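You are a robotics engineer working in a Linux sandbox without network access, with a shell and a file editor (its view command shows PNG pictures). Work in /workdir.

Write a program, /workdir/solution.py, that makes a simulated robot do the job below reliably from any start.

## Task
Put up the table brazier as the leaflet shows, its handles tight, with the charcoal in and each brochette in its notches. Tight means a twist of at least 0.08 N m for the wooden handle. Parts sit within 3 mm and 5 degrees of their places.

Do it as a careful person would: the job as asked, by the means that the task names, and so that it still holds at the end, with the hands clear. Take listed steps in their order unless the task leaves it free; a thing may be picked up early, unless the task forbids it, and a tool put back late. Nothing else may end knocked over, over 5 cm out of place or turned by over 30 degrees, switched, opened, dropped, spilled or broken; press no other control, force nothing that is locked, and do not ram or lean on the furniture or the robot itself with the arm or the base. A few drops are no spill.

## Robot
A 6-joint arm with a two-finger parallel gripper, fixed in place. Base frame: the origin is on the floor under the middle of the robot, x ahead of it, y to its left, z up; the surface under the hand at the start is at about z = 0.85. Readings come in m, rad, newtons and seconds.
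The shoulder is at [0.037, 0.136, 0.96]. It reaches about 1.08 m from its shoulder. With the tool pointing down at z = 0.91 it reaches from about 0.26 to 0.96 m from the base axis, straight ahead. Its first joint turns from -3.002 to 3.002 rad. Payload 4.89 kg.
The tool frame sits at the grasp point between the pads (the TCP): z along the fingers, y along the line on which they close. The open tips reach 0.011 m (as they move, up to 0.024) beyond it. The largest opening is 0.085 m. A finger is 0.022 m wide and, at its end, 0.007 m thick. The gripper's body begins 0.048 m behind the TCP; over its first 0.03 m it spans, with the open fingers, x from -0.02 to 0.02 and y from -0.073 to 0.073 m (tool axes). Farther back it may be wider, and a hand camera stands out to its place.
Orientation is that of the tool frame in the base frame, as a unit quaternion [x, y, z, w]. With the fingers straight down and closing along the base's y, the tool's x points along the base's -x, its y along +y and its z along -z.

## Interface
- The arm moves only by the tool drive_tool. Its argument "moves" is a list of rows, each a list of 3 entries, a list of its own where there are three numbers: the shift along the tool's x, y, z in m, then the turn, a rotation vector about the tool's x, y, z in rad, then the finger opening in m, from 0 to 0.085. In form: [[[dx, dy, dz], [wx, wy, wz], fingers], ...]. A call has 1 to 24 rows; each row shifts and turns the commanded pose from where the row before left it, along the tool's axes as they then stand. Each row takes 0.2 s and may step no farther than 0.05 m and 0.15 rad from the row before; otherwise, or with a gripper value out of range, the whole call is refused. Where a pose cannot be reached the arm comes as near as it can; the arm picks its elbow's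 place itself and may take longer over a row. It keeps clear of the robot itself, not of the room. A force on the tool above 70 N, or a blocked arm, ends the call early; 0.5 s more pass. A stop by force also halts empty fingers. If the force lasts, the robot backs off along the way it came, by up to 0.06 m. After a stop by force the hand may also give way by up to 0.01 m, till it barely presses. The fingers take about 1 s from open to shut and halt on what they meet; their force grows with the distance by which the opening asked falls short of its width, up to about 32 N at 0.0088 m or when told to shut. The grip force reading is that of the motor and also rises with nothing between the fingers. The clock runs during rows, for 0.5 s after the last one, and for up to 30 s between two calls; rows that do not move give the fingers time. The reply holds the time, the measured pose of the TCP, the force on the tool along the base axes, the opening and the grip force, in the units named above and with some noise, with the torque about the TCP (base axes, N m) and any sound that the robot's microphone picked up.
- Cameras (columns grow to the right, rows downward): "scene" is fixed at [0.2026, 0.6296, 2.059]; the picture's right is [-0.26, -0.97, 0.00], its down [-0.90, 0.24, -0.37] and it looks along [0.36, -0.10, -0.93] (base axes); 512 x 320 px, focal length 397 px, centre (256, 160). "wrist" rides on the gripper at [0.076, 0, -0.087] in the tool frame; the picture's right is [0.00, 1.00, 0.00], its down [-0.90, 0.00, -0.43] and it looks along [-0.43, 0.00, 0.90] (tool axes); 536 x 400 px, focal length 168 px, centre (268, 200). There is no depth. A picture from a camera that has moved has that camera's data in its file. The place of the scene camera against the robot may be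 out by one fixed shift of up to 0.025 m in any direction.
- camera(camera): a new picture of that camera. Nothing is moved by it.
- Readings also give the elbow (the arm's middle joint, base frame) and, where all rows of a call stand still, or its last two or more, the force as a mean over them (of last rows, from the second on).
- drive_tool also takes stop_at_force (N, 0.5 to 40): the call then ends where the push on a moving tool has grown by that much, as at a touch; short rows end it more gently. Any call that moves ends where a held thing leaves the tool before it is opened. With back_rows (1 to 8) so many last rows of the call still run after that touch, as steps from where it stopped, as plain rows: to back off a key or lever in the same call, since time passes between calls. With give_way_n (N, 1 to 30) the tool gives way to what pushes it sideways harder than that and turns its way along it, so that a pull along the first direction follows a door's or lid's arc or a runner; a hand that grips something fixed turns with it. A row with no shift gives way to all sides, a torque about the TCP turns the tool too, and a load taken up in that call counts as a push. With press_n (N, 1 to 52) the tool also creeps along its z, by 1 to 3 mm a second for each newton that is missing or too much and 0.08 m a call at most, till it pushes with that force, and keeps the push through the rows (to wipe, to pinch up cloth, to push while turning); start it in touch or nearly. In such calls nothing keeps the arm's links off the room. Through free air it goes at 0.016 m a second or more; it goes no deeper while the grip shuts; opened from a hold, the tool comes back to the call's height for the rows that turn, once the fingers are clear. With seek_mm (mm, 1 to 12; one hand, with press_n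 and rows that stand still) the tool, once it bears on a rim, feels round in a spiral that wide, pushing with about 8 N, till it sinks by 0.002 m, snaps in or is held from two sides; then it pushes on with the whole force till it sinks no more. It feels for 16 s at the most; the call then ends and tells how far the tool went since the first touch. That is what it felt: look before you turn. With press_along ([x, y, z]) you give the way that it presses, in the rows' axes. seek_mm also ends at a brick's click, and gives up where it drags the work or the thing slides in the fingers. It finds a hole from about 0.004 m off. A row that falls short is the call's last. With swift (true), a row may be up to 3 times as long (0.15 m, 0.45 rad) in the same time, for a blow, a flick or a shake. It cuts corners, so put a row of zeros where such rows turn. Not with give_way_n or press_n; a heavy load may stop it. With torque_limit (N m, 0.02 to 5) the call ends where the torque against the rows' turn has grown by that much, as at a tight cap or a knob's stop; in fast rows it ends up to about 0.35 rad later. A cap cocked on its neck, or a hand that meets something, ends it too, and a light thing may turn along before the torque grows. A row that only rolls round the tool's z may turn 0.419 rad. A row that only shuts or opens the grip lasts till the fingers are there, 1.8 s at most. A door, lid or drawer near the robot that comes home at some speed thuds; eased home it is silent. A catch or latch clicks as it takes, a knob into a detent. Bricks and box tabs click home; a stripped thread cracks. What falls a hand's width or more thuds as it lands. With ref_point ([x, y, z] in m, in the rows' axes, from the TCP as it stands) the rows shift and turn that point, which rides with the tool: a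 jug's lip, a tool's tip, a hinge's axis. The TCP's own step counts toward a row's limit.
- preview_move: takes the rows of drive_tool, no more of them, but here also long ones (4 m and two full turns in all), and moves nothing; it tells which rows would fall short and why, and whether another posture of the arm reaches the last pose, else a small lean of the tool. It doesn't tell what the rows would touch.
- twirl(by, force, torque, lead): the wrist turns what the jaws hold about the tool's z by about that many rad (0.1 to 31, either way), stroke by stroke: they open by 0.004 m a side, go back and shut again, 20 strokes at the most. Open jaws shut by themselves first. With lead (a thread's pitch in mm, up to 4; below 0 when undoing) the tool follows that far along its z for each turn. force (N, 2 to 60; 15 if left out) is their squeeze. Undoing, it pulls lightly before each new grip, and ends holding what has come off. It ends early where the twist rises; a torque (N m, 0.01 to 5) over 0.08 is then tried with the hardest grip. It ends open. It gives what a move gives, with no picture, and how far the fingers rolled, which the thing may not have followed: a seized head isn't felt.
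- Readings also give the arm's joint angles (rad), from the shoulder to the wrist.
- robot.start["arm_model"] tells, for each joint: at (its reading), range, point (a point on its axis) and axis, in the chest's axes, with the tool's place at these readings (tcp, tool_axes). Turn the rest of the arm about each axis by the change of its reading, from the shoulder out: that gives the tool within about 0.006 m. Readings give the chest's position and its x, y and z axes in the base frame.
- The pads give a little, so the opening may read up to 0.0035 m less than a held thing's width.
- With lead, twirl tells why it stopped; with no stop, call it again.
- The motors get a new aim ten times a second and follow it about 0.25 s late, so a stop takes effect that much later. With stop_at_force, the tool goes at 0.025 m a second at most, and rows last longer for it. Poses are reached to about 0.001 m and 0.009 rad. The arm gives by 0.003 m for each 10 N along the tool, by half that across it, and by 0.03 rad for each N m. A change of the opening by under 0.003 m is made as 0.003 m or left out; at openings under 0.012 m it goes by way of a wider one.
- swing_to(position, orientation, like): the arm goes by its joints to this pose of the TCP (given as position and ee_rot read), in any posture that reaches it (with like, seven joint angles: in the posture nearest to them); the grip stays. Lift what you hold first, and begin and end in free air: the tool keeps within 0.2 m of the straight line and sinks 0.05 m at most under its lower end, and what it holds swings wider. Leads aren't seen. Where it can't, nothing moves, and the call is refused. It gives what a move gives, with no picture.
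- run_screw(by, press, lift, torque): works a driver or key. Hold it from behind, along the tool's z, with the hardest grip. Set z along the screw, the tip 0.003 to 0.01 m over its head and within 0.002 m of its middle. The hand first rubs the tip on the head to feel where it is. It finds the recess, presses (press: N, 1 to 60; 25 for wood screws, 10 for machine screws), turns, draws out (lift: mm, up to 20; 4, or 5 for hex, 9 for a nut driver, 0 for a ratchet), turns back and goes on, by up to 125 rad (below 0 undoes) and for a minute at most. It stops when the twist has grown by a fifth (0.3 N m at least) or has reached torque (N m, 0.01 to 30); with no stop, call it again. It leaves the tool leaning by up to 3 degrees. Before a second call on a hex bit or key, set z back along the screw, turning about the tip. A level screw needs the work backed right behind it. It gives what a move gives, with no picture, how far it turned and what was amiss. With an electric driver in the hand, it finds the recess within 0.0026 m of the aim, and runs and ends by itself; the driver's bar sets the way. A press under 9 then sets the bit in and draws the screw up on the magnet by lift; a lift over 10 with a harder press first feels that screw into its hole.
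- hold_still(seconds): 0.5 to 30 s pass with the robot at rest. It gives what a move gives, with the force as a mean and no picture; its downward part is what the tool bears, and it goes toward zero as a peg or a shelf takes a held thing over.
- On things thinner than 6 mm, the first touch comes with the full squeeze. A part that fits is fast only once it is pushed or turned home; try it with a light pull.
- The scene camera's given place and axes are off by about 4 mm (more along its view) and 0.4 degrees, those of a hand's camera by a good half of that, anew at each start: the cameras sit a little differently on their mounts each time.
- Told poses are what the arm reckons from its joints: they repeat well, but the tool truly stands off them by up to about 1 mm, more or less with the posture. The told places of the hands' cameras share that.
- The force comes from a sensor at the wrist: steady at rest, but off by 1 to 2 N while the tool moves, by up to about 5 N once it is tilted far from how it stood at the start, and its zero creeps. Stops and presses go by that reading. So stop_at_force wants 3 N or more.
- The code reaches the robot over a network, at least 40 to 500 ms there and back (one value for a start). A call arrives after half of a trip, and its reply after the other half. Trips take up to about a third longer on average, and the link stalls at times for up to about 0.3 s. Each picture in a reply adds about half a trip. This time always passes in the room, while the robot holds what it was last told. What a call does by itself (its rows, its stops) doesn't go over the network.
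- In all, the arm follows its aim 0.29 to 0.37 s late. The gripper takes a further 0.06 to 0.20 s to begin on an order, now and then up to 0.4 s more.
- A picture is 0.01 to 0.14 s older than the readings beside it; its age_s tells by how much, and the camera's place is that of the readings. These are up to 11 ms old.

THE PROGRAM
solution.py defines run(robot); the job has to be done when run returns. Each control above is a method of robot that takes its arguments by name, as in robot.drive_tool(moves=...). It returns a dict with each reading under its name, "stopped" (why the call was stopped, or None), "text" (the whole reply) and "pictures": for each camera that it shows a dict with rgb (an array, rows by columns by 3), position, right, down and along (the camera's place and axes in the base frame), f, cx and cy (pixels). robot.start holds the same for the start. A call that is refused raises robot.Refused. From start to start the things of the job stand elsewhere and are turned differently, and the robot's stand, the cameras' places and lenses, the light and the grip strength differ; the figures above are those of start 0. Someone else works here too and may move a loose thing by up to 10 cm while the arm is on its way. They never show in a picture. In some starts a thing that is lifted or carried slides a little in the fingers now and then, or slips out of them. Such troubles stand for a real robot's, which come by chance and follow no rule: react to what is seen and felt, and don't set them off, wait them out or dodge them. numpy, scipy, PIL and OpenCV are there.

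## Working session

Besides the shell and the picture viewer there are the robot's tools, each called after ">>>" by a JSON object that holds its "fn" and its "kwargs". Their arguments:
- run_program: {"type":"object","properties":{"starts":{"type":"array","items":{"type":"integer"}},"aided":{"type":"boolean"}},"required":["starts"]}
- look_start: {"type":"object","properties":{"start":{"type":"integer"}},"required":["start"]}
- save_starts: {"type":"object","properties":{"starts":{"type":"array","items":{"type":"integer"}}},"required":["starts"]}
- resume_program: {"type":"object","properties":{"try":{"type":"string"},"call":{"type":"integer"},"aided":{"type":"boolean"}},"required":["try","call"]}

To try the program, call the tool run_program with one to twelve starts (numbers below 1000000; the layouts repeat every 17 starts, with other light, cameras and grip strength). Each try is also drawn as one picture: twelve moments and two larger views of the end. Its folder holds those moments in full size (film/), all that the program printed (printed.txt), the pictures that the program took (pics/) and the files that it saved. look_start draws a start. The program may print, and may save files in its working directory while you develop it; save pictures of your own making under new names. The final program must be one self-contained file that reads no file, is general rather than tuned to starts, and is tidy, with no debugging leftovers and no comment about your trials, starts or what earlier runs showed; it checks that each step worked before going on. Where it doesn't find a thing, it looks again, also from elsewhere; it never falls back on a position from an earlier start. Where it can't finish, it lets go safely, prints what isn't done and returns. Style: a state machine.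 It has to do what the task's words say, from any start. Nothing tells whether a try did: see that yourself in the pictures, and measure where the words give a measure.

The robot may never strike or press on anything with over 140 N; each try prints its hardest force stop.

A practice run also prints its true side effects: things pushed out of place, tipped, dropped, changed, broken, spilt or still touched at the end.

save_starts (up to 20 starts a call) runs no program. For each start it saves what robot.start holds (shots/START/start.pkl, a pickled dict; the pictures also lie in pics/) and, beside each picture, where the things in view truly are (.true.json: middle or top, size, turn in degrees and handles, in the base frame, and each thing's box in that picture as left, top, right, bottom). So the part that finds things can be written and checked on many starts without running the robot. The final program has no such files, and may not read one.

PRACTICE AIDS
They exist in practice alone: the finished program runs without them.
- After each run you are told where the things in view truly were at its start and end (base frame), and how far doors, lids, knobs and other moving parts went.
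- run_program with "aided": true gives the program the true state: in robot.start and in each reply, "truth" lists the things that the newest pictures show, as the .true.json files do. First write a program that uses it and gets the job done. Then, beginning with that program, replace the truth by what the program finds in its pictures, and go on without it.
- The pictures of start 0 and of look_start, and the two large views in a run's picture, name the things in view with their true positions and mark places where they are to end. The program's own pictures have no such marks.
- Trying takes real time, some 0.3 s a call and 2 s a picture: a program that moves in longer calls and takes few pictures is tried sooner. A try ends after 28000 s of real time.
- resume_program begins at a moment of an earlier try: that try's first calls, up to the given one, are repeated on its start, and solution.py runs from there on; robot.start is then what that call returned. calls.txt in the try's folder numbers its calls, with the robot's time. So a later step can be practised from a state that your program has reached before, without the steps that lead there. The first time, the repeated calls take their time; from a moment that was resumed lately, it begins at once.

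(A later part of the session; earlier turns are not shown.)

View /workdir/v/m0.png

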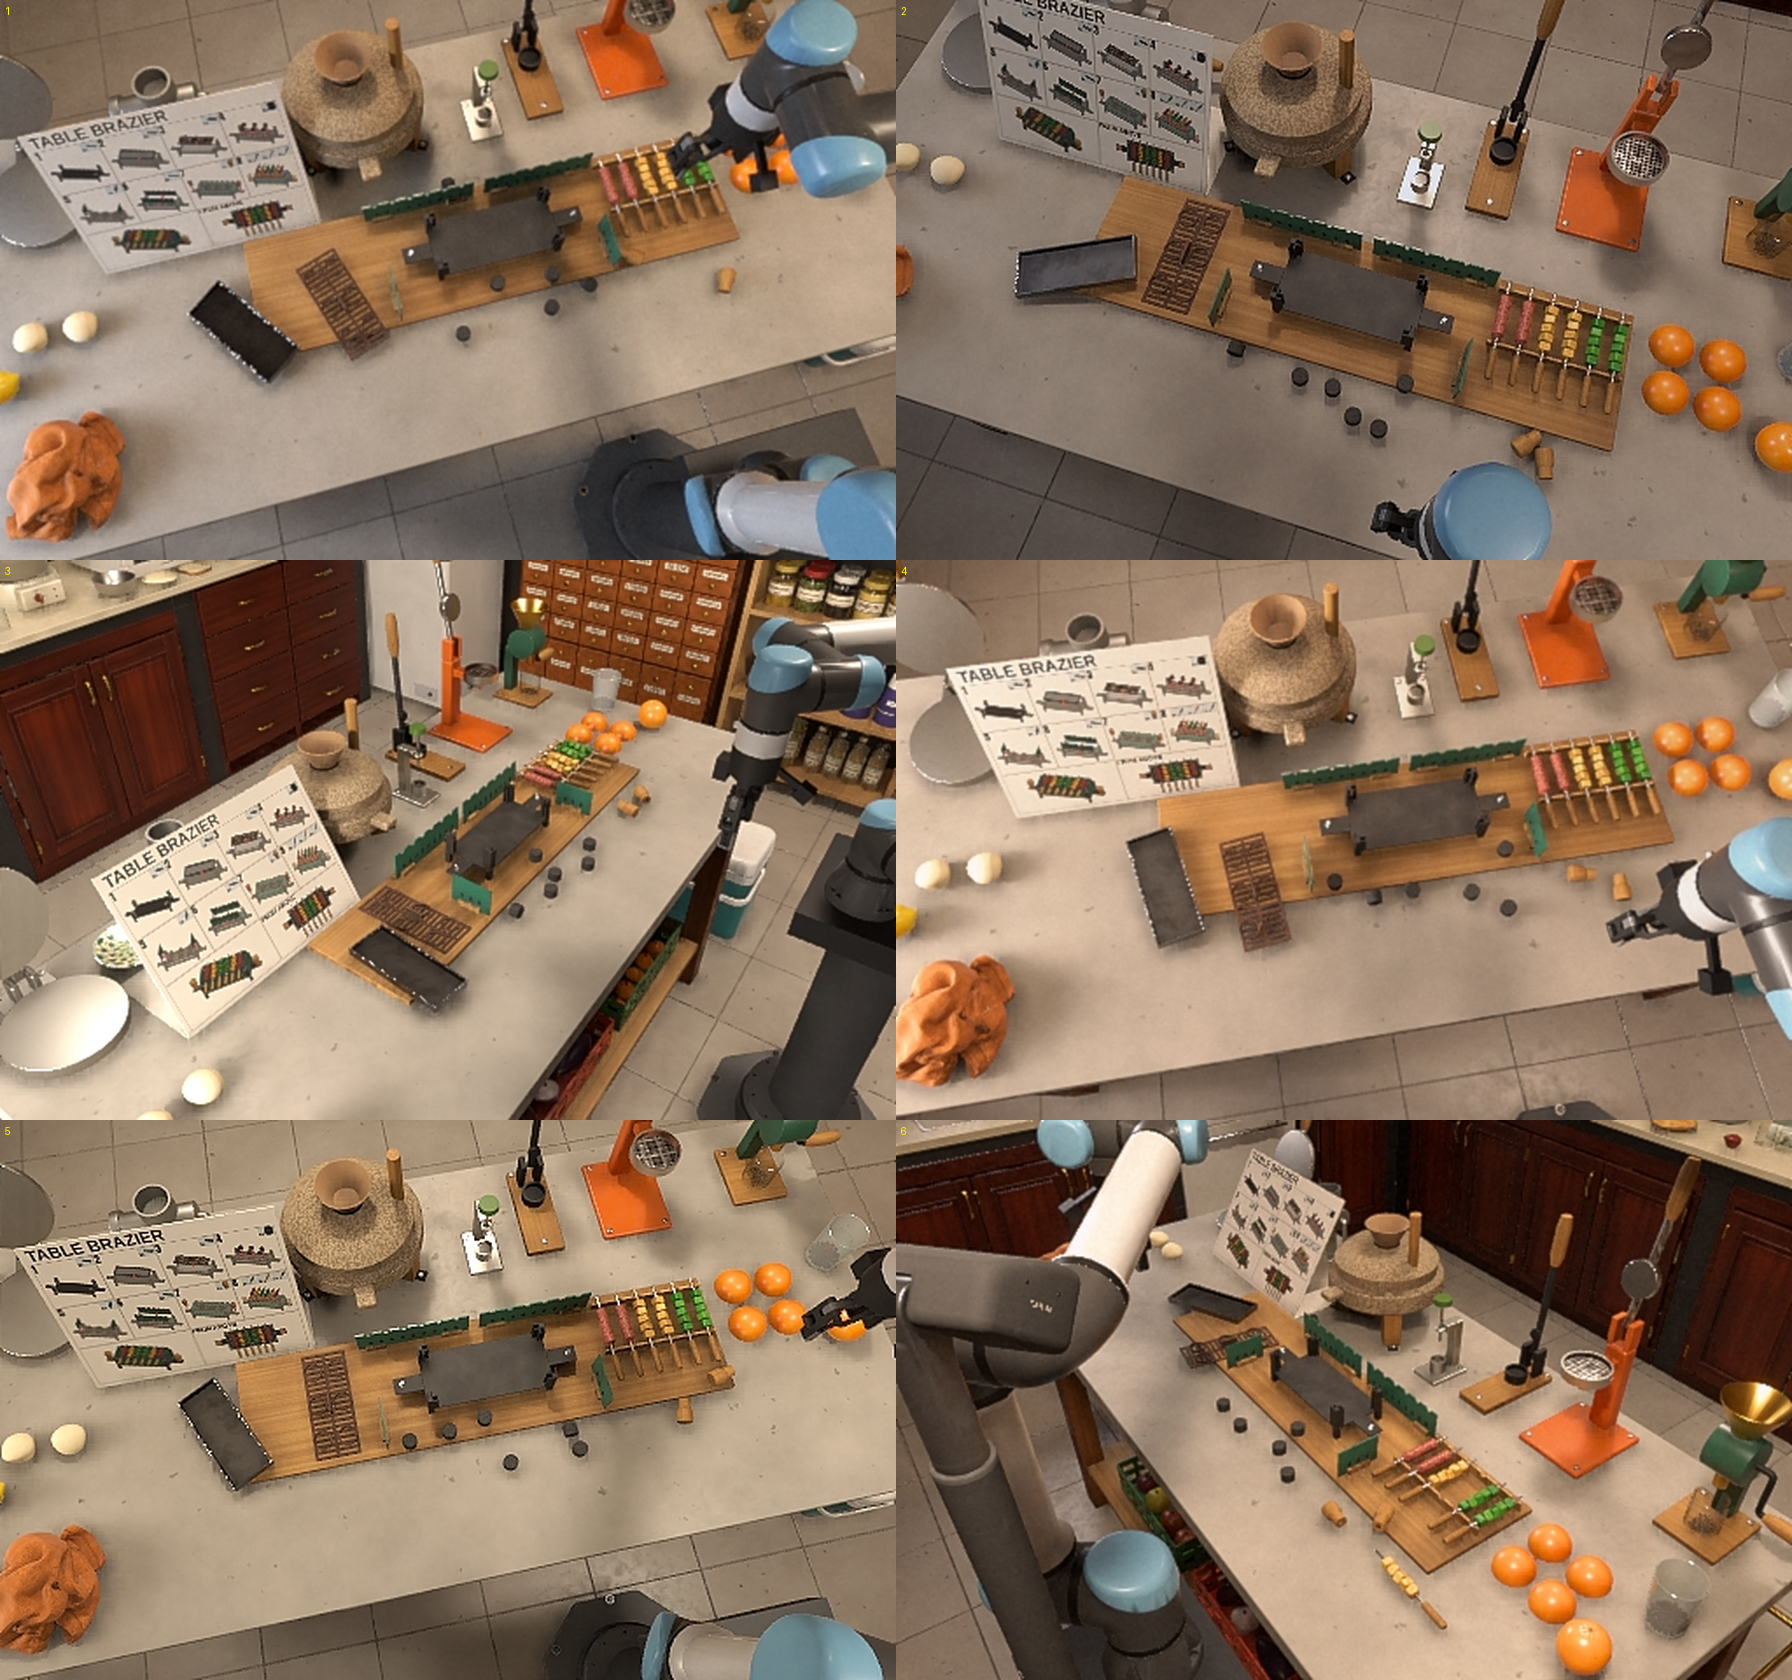

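View /workdir/v/m1.png

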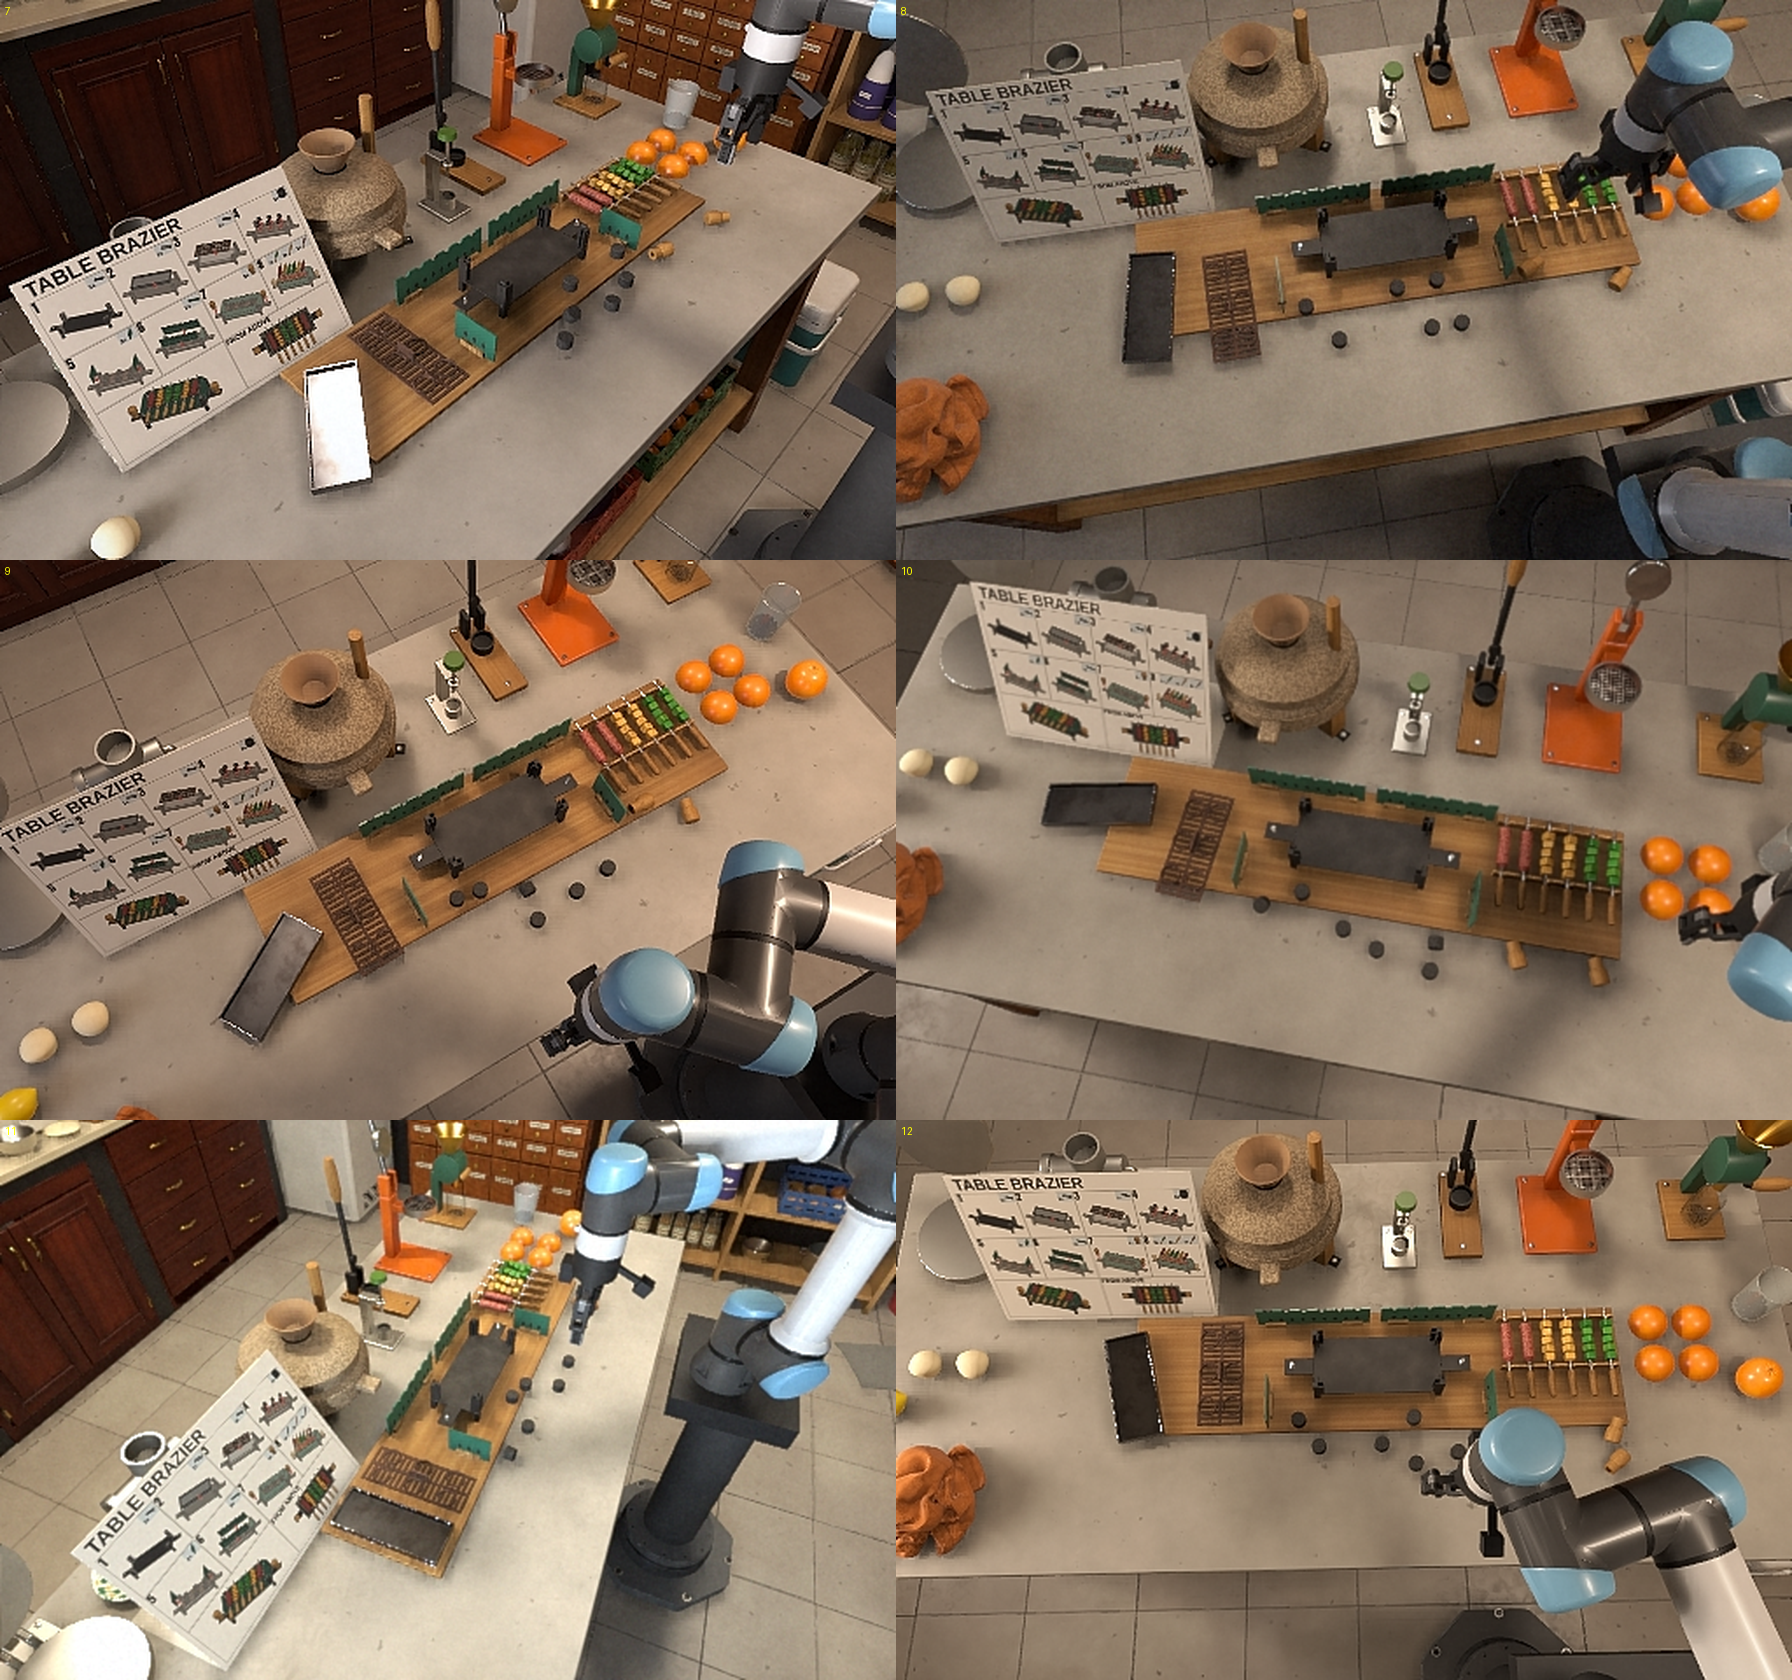

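View /workdir/v/m2.png

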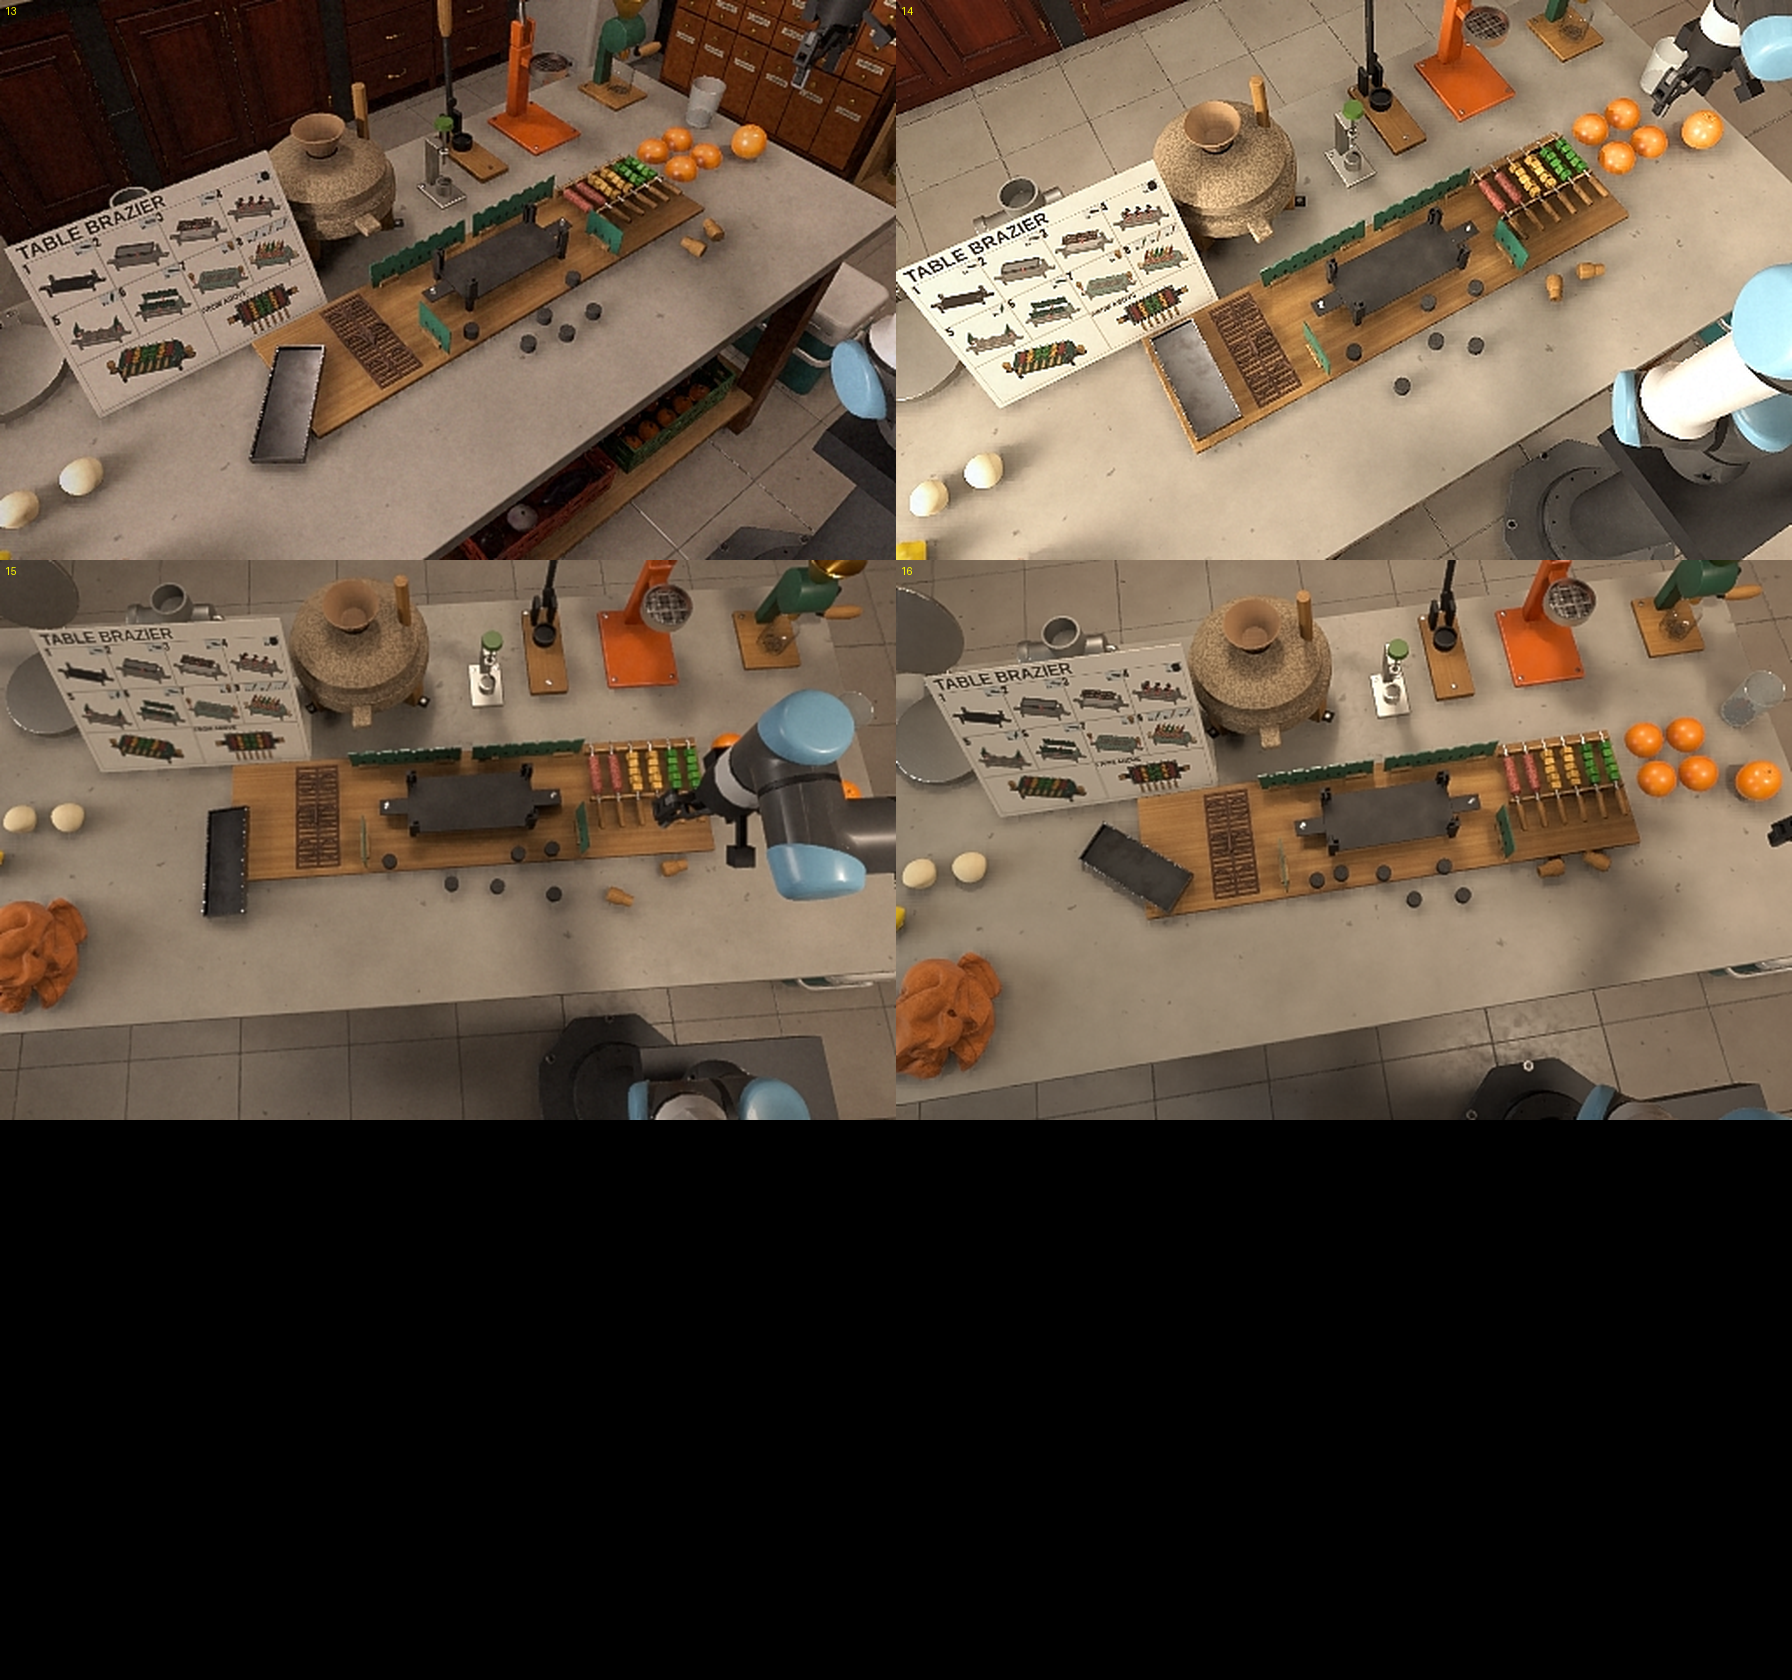

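```bash
cd /workdir && mkdir -p dev && cat > dev/base.py <<'E'
import math, pickle, time
import numpy as np
from scipy.spatial.transform import Rotation as Rot

def down(yaw=0.0):
    """Tool pointing down; yaw 0: closing along base y, camera on the robot's side."""
    return Rot.from_euler('z', yaw).as_matrix() @ np.diag([-1.0, 1.0, -1.0])

def rot(axis, a):
    axis=np.asarray(axis,float)
    return Rot.from_rotvec(axis/np.linalg.norm(axis)*a).as_matrix()

class Arm:
    def __init__(s, robot):
        s.r=robot; s.take(robot.start); s.grip=min(0.085,robot.start['width']); s.n=0
    def take(s,rep):
        s.last=rep
        if 'position' in rep:
            s.p=np.array(rep['position']); s.R=Rot.from_quat(rep['ee_rot']).as_matrix()
        return rep
    def rows(s,p0,R0,p1,R1,g,step=0.045,turn=0.14):
        rv=Rot.from_matrix(R0.T@R1).as_rotvec()
        n=max(1,math.ceil(np.linalg.norm(p1-p0)/step),math.ceil(np.linalg.norm(rv)/turn))
        out=[];R=R0
        for i in range(n):
            out.append([(R.T@(p1-p0)/n).tolist(),(rv/n).tolist(),float(g)])
            R=R@Rot.from_rotvec(rv/n).as_matrix()
        return out
    def go(s,p,R=None,g=None,step=0.045,**kw):
        if R is None: R=s.R
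        if g is not None: s.grip=g
        rows=s.rows(s.p,s.R,np.array(p,float),R,s.grip,step)
        for i in range(0,len(rows),24):
            rep=s.take(s.r.drive_tool(moves=rows[i:i+24],**kw))
            if rep['stopped']: print('STOPPED',rep['stopped']); break
        return rep
    def snap(s,name,cam='wrist'):
        rep=s.r.camera(camera=cam)
        pic=rep['pictures'][cam]
        pickle.dump(dict(pic=pic,p=s.p,R=s.R,truth=rep.get('truth')),open(name+'.pkl','wb'))
        return rep
E
cat > dev/e1.py <<'E'
def run(robot):
    a=Arm(robot)
    print(robot.start.keys())
    print([t['name'] for t in robot.start['truth']['things']] if isinstance(robot.start['truth'],dict) else robot.start['truth'])
    t=time.time()
    rep=a.go([0.55,0.6,1.15],down(0))
    print(time.time()-t,rep.keys(),rep['text'],list(rep.get('pictures',{})))
    rep=a.snap('a0'); print(rep.keys(),rep['text'])
    # leaflet
    R=rot([0,1,0],-0.45)@down(0)
    for i,(x,y,z) in enumerate([(0.70,0.85,1.10),(0.76,0.76,1.06),(0.76,0.92,1.06)]):
        rep=a.go([x,y,z],R,stop_at_force=None) if False else a.go([x,y,z],R)
        print(rep['text']); a.snap(f'leaf{i}')
    a.go([0.6,0.8,1.1],down(0))
    for i,(x,y,z) in enumerate([(0.60,0.8,0.96),(0.64,0.665,0.96),(0.64,0.52,0.98),(0.64,0.365,0.98),(0.64,0.21,0.98),(0.66,0.05,0.96),(0.48,0.05,0.93),(0.48,0.35,0.93)]):
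        rep=a.go([x,y,z],down(0))
        print(rep['position'],rep['ee_rot']); rep=a.snap(f'b{i}')
        print([ (t['name'],t['centre']) for t in rep['truth']] if isinstance(rep['truth'],list) else rep['truth'])
E
cat dev/base.py dev/e1.py > solution.py
```

```text
(no output)
```

>>> {"fn": "run_program", "kwargs": {"starts": [0], "aided": true}}

```text
start 0: the program ran to its end; ended at 21 s after 25 calls; force stops 0; side effects: none; picture: runs/003_start0/film.png
truly, at the start (base frame, m): brazier frame middle [0.642, 0.365, 0.898], turned -90.0 degrees; ash pan middle [0.581, 0.821, 0.87], turned -162.0 degrees; fire grate middle [0.642, 0.665, 0.873], turned 0.0 degrees; charcoal briquette middle [0.528, 0.518, 0.872], turned 165.0 degrees; charcoal briquette middle [0.504, 0.455, 0.86], turned -61.0 degrees; charcoal briquette middle [0.462, 0.309, 0.86], turned 17.0 degrees; charcoal briquette middle [0.494, 0.256, 0.86], turned -150.0 degrees; charcoal briquette middle [0.557, 0.348, 0.872], turned 170.0 degrees; charcoal briquette middle [0.447, 0.36, 0.86], turned 160.0 degrees; end plate middle [0.574, 0.572, 0.892], turned 0.0 degrees; notched side middle [0.743, 0.485, 0.892], turned -90.0 degrees; end plate middle [0.574, 0.156, 0.892], turned 0.0 degrees; notched side middle [0.743, 0.245, 0.892], turned -90.0 degrees; kefta brochette middle [0.665, 0.113, 0.878], turned -90.0 degrees; chicken brochette middle [0.665, 0.035, 0.878], turned -90.0 degrees; pepper brochette middle [0.665, -0.043, 0.878], turned -90.0 degrees
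truly, at the end (base frame, m): brazier frame middle [0.642, 0.365, 0.898], turned -90.0 degrees; ash pan middle [0.581, 0.821, 0.87], turned -162.0 degrees; fire grate middle [0.642, 0.665, 0.873], turned 0.0 degrees; charcoal briquette middle [0.528, 0.518, 0.872], turned 165.0 degrees; charcoal briquette middle [0.504, 0.455, 0.86], turned -61.0 degrees; charcoal briquette middle [0.462, 0.309, 0.86], turned 17.0 degrees; charcoal briquette middle [0.494, 0.256, 0.86], turned -150.0 degrees; charcoal briquette middle [0.557, 0.348, 0.872], turned 170.0 degrees; charcoal briquette middle [0.447, 0.36, 0.86], turned 160.0 degrees; end plate middle [0.574, 0.572, 0.892], turned 0.0 degrees; notched side middle [0.743, 0.485, 0.892], turned -90.0 degrees; end plate middle [0.574, 0.156, 0.892], turned 0.0 degrees; notched side middle [0.743, 0.245, 0.892], turned -90.0 degrees; kefta brochette middle [0.665, 0.113, 0.878], turned -90.0 degrees; chicken brochette middle [0.665, 0.035, 0.878], turned -90.0 degrees; pepper brochette middle [0.665, -0.043, 0.878], turned -90.0 degrees
ate', [0.574, 0.572, 0.892]), ('notched side', [0.743, 0.485, 0.892]), ('end plate', [0.574, 0.156, 0.892]), ('notched side', [0.743, 0.245, 0.892]), ('kefta brochette', [0.665, 0.113, 0.878]), ('chicken brochette', [0.665, 0.035, 0.878]), ('pepper brochette', [0.665, -0.043, 0.878])]
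[0.6603, 0.0495, 0.9599] [0.0, 1.0, 0.0, -0.001]
[('brazier frame', [0.642, 0.365, 0.898]), ('ash pan', [0.581, 0.821, 0.87]), ('fire grate', [0.642, 0.665, 0.873]), ('charcoal briquette', [0.528, 0.518, 0.872]), ('charcoal briquette', [0.504, 0.455, 0.86]), ('charcoal briquette', [0.462, 0.309, 0.86]), ('charcoal briquette', [0.494, 0.256, 0.86]), ('charcoal briquette', [0.557, 0.348, 0.872]), ('charcoal briquette', [0.447, 0.36, 0.86]), ('end plate', [0.574, 0.572, 0.892]), ('notched side', [0.743, 0.485, 0.892]), ('end plate', [0.574, 0.156, 0.892]), ('notched side', [0.743, 0.245, 0.892]), ('kefta brochette', [0.665, 0.113, 0.878]), ('chicken brochette', [0.665, 0.035, 0.878]), ('pepper brochette', [0.665, -0.043, 0.878])]
[0.4803, 0.0506, 0.9308] [0.0, 1.0, -0.001, 0.0]
[('brazier frame', [0.642, 0.365, 0.898]), ('ash pan', [0.581, 0.821, 0.87]), ('fire grate', [0.642, 0.665, 0.873]), ('charcoal briquette', [0.528, 0.518, 0.872]), ('charcoal briquette', [0.504, 0.455, 0.86]), ('charcoal briquette', [0.462, 0.309, 0.86]), ('charcoal briquette', [0.494, 0.256, 0.86]), ('charcoal briquette', [0.557, 0.348, 0.872]), ('charcoal briquette', [0.447, 0.36, 0.86]), ('end plate', [0.574, 0.572, 0.892]), ('notched side', [0.743, 0.485, 0.892]), ('end plate', [0.574, 0.156, 0.892]), ('notched side', [0.743, 0.245, 0.892]), ('kefta brochette', [0.665, 0.113, 0.878]), ('chicken brochette', [0.665, 0.035, 0.878]), ('pepper brochette', [0.665, -0.043, 0.878])]
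[0.4799, 0.3505, 0.9295] [0.0, 1.0, -0.003, -0.001]
[('brazier frame', [0.642, 0.365, 0.898]), ('ash pan', [0.581, 0.821, 0.87]), ('fire grate', [0.642, 0.665, 0.873]), ('charcoal briquette', [0.528, 0.518, 0.872]), ('charcoal briquette', [0.504, 0.455, 0.86]), ('charcoal briquette', [0.462, 0.309, 0.86]), ('charcoal briquette', [0.494, 0.256, 0.86]), ('charcoal briquette', [0.557, 0.348, 0.872]), ('charcoal briquette', [0.447, 0.36, 0.86]), ('end plate', [0.574, 0.572, 0.892]), ('notched side', [0.743, 0.485, 0.892]), ('end plate', [0.574, 0.156, 0.892]), ('notched side', [0.743, 0.245, 0.892]), ('kefta brochette', [0.665, 0.113, 0.878]), ('chicken brochette', [0.665, 0.035, 0.878]), ('pepper brochette', [0.665, -0.043, 0.878])]
```

```bash
cd /workdir; ls -R runs/003_start0 | head -70; cut -c1-400 runs/003_start0/printed.txt | head -70; head -30 runs/003_start0/calls.txt | cut -c1-200
```

```text
runs/003_start0:
a0.pkl
b0.pkl
b1.pkl
b2.pkl
b3.pkl
b4.pkl
b5.pkl
b6.pkl
b7.pkl
calls.txt
film
film.png
leaf0.pkl
leaf1.pkl
leaf2.pkl
pics
printed.txt
solution.py

runs/003_start0/film:
00_0s.png
01_0s.png
02_5s.png
03_5s.png
04_5s.png
05_12s.png
06_12s.png
07_18s.png
08_18s.png
09_18s.png
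10_21s.png
11_21s.png

runs/003_start0/pics:
000_scene.json
000_scene.png
000_wrist.json
000_wrist.png
002_wrist.json
002_wrist.png
004_wrist.json
004_wrist.png
007_wrist.json
007_wrist.png
009_wrist.json
009_wrist.png
012_wrist.json
012_wrist.png
014_wrist.json
014_wrist.png
017_wrist.json
017_wrist.png
019_wrist.json
019_wrist.png
021_wrist.json
021_wrist.png
023_wrist.json
023_wrist.png
026_wrist.json
026_wrist.png
028_wrist.json
028_wrist.png
dict_keys(['stopped', 'text', 't', 'position', 'ee_rot', 'ft_force', 'wrist_torque', 'width', 'finger_force', 'joint angles', 'elbow', 'chest position', 'chest axes', 'truth', 'pictures', 'arm_model'])
[{'name': 'brazier frame', 'centre': [0.642, 0.365, 0.898], 'size': [0.352, 0.112, 0.072], 'yaw': -90.0, 'tilt': 0, 'foot_top_z': [0.862, 0.934]}, {'name': 'ash pan', 'centre': [0.581, 0.821, 0.87], 'size': [0.21, 0.085, 0.016], 'yaw': -162.0, 'tilt': 0, 'foot_top_z': [0.862, 0.878]}, {'name': 'fire grate', 'centre': [0.642, 0.665, 0.873], 'size': [0.21, 0.085, 0.022], 'yaw': 0.0, 'tilt': 0, 'foot
1.5509045124053955 dict_keys(['stopped', 'text', 't', 'position', 'ee_rot', 'ft_force', 'wrist_torque', 'width', 'finger_force', 'joint angles', 'elbow', "joints allow a turn about the tool's z of", 'chest position', 'chest axes', 'truth', 'pictures']) t: 2.8
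position: [0.5493, 0.6002, 1.1499]
ee_rot: [-0.001, 1.0, -0.002, 0.0]
ft_force: [0.3, 0.0, -0.7]
wrist_torque: [0.01, 0.03, 0.0]
width: 0.0853
finger_force: 0.0
joint angles: [0.714, 0.754, 0.0, 0.499, 1.251, 1.574, 0.712]
elbow: [0.2748, 0.196, 1.2703]
joints allow a turn about the tool's z of: [2.269, -3.665]
chest position: [0.0002, 0.0001, 0.9598]
chest axes: [[1.0, 0.0001, -0.0001], [-0.0001, 1.0, -0.0001], [0.0001, 0.0001, 1.0]] []
dict_keys(['stopped', 'text', 'taken', 'truth', 'pictures']) taken
t: 4.2
position: [0.5769, 0.6467, 1.1405]
ee_rot: [-0.001, 0.999, 0.002, 0.044]
ft_force: [0.3, -0.4, 0.8]
wrist_torque: [0.06, 0.04, 0.0]
width: 0.0853
finger_force: 0.1
joint angles: [0.75, 1.009, 0.0, 0.061, 1.136, 1.628, 0.747]
elbow: [0.318, 0.25, 1.1871]
out of reach, approached as far as the arm can: row 2 (row 2: joint 3 at its end (1 is at the shoulder); short by 0.03 m and 0.035 rad)
joints allow a turn about the tool's z of: [2.269, -3.665]
chest position: [0.0001, -0.0, 0.9598]
chest axes: [[1.0, 0.0, 0.0], [0.0, 1.0, 0.0], [0.0, 0.0, 1.0]]
t: 5.2
position: [0.584, 0.6496, 1.1366]
ee_rot: [-0.001, 0.999, 0.003, 0.052]
ft_force: [0.4, -0.2, 0.6]
wrist_torque: [0.04, 0.06, -0.01]
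width: 0.0853
finger_force: 0.1
joint angles: [0.75, 1.021, 0.0, 0.052, 1.155, 1.637, 0.745]
elbow: [0.3199, 0.2519, 1.1821]
out of reach, approached as far as the arm can: row 1 (row 1: joint 3 at its end (1 is at the shoulder); short by 0.03 m and 0.035 rad)
joints allow a turn about the tool's z of: [2.269, -3.665]
chest position: [0.0001, -0.0, 0.9598]
chest axes: [[1.0, 0.0, 0.0], [0.0, 1.0, 0.0], [0.0, 0.0, 1.0]]
t: 6.3
position: [0.5857, 0.6522, 1.1343]
ee_rot: [-0.001, 0.999, 0.005, 0.054]
ft_force: [0.5, -0.5, 0.5]
wrist_torque: [0.08, 0.08, -0.01]
width: 0.0853
finger_force: 0.0
joint angles: [0.75, 1.04, 0.0, 0.021, 1.148, 1.637, 0.745]
elbow: [0.3229, 0.2551, 1.1749]
out of reach, approached as far as the arm can: row 1 (row 1: joint 3 at its end (1 is at the shoulder); short by 0.038 m and 0.035 rad)
joints allow a turn about the tool's z of: [2.269, -3.665]
chest position: [0.0001, -0.0, 0.9598]
chest axes: [[1.0, 0.0, 0.0], [0.0, 1.0, 0.0], [0.0, 0.0, 1.0]]
[0.5856, 0.6641, 1.1185] [-0.001, 0.998, 0.006, 0.055]
[('brazier frame', [0.642, 0.365, 0.898]), ('ash pan', [0.581, 0.821, 0.87]), ('fire grate', [0.642, 0.665, 0.873]), ('charcoal briquette', [0.528, 0.518, 0.872]), ('charcoal briquette', [0.504, 0.455, 0.86]), ('charcoal briquette', [0.462, 0.309, 0.86]), ('charcoal briquette', [0.494, 0.256, 0.86]), ('charcoal briquette', [0.557, 0.348, 0.872]), ('charcoal briquette', [0.447, 0.36, 0.86]), ('end 
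[0.6391, 0.6658, 0.9599] [-0.001, 1.0, 0.003, -0.002]
[('brazier frame', [0.642, 0.365, 0.898]), ('ash pan', [0.581, 0.821, 0.87]), ('fire grate', [0.642, 0.665, 0.873]), ('charcoal briquette', [0.528, 0.518, 0.872]), ('charcoal briquette', [0.504, 0.455, 0.86]), ('charcoal briquette', [0.462, 0.309, 0.86]), ('charcoal briquette', [0.494, 0.256, 0.86]), ('charcoal briquette', [0.557, 0.348, 0.872]), ('charcoal briquette', [0.447, 0.36, 0.86]), ('end 
[0.6397, 0.5201, 0.9792] [0.003, 1.0, -0.002, 0.001]
[('brazier frame', [0.642, 0.365, 0.898]), ('ash pan', [0.581, 0.821, 0.87]), ('fire grate', [0.642, 0.665, 0.873]), ('charcoal briquette', [0.528, 0.518, 0.872]), ('charcoal briquette', [0.504, 0.455, 0.86]), ('charcoal briquette', [0.462, 0.309, 0.86]), ('charcoal briquette', [0.494, 0.256, 0.86]), ('charcoal briquette', [0.557, 0.348, 0.872]), ('charcoal briquette', [0.447, 0.36, 0.86]), ('end 
[0.6398, 0.3649, 0.9803] [-0.002, 1.0, 0.003, 0.001]
[('brazier frame', [0.642, 0.365, 0.898]), ('ash pan', [0.581, 0.821, 0.87]), ('fire grate', [0.642, 0.665, 0.873]), ('charcoal briquette', [0.528, 0.518, 0.872]), ('charcoal briquette', [0.504, 0.455, 0.86]), ('charcoal briquette', [0.462, 0.309, 0.86]), ('charcoal briquette', [0.494, 0.256, 0.86]), ('charcoal briquette', [0.557, 0.348, 0.872]), ('charcoal briquette', [0.447, 0.36, 0.86]), ('end 
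[0.6398, 0.21, 0.9807] [0.0, 1.0, 0.0, -0.001]
[('brazier frame', [0.642, 0.365, 0.898]), ('ash pan', [0.581, 0.821, 0.87]), ('fire grate', [0.642, 0.665, 0.873]), ('charcoal briquette', [0.528, 0.518, 0.872]), ('charcoal briquette', [0.504, 0.455, 0.86]), ('charcoal briquette', [0.462, 0.309, 0.86]), ('charcoal briquette', [0.494, 0.256, 0.86]), ('charcoal briquette', [0.557, 0.348, 0.872]), ('charcoal briquette', [0.447, 0.36, 0.86]), ('end 
[0.6603, 0.0495, 0.9599] [0.0, 1.0, 0.0, -0.001]
[('brazier frame', [0.642, 0.365, 0.898]), ('ash pan', [0.581, 0.821, 0.87]), ('fire grate', [0.642, 0.665, 0.873]), ('charcoal briquette', [0.528, 0.518, 0.872]), ('charcoal briquette', [0.504, 0.455, 0.86]), ('charcoal briquette', [0.462, 0.309, 0.86]), ('charcoal briquette', [0.494, 0.256, 0.86]), ('charcoal briquette', [0.557, 0.348, 0.872]), ('charcoal briquette', [0.447, 0.36, 0.86]), ('end 
[0.4803, 0.0506, 0.9308] [0.0, 1.0, -0.001, 0.0]
[('brazier frame', [0.642, 0.365, 0.898]), ('ash pan', [0.581, 0.821, 0.87]), ('fire grate', [0.642, 0.665, 0.873]), ('charcoal briquette', [0.528, 0.518, 0.872]), ('charcoal briquette', [0.504, 0.455, 0.86]), ('charcoal briquette', [0.462, 0.309, 0.86]), ('charcoal briquette', [0.494, 0.256, 0.86]), ('charcoal briquette', [0.557, 0.348, 0.872]), ('charcoal briquette', [0.447, 0.36, 0.86]), ('end 
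[0.4799, 0.3505, 0.9295] [0.0, 1.0, -0.003, -0.001]
[('brazier frame', [0.642, 0.365, 0.898]), ('ash pan', [0.581, 0.821, 0.87]), ('fire grate', [0.642, 0.665, 0.873]), ('charcoal briquette', [0.528, 0.518, 0.872]), ('charcoal briquette', [0.504, 0.455, 0.86]), ('charcoal briquette', [0.462, 0.309, 0.86]), ('charcoal briquette', [0.494, 0.256, 0.86]), ('charcoal briquette', [0.557, 0.348, 0.872]), ('charcoal briquette', [0.447, 0.36, 0.86]), ('end 
1 2.8 s drive_tool
2 2.8 s camera
3 4.2 s drive_tool
4 4.3 s camera
5 5.2 s drive_tool
6 5.3 s camera
7 6.3 s drive_tool
8 6.3 s camera
9 7.3 s drive_tool
10 8.2 s drive_tool
11 8.3 s camera
12 9.9 s drive_tool
13 10.0 s camera
14 11.6 s drive_tool
15 11.6 s camera
16 13.2 s drive_tool
17 13.2 s camera
18 14.8 s drive_tool
19 14.9 s camera
20 16.5 s drive_tool
21 16.5 s camera
22 18.3 s drive_tool
23 18.4 s camera
24 20.6 s drive_tool
25 20.6 s camera
```

```bash
cd /workdir && cat > dev/show.py <<'E'
import sys,pickle,numpy as np
from PIL import Image, ImageDraw
def load(f):
    if f.endswith('.pkl'): return Image.fromarray(pickle.load(open(f,'rb'))['pic']['rgb'])
    return Image.open(f).convert('RGB')
def mont(files,out,scale=2,cols=2,crop=None):
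    ims=[load(f) for f in files]
    if crop: ims=[i.crop(crop) for i in ims]
    w,h=[int(x*scale) for x in ims[0].size]
    rows=(len(ims)+cols-1)//cols
    M=Image.new('RGB',(w*min(cols,len(ims)),h*rows))
    for k,(i,f) in enumerate(zip(ims,files)):
        i=i.resize((w,h),Image.LANCZOS); ImageDraw.Draw(i).text((3,3),f.split('/')[-1],fill='yellow')
        M.paste(i,((k%cols)*w,(k//cols)*h))
    M.save(out)
if __name__=='__main__':
    import argparse
    ap=argparse.ArgumentParser(); ap.add_argument('files',nargs='+'); ap.add_argument('-o',default='/workdir/v/o.png'); ap.add_argument('-s',type=float,default=1.6); ap.add_argument('-c',type=int,default=2); ap.add_argument('--crop',default=None)
    a=ap.parse_args()
    mont(a.files,a.o,a.s,a.c,tuple(map(int,a.crop.split(','))) if a.crop else None)
E
cd runs/003_start0; python3 ../../dev/show.py b1.pkl b2.pkl b3.pkl b4.pkl b5.pkl b6.pkl --crop 0,0,536,330 -s 1.8
```

```text
(no output)
```

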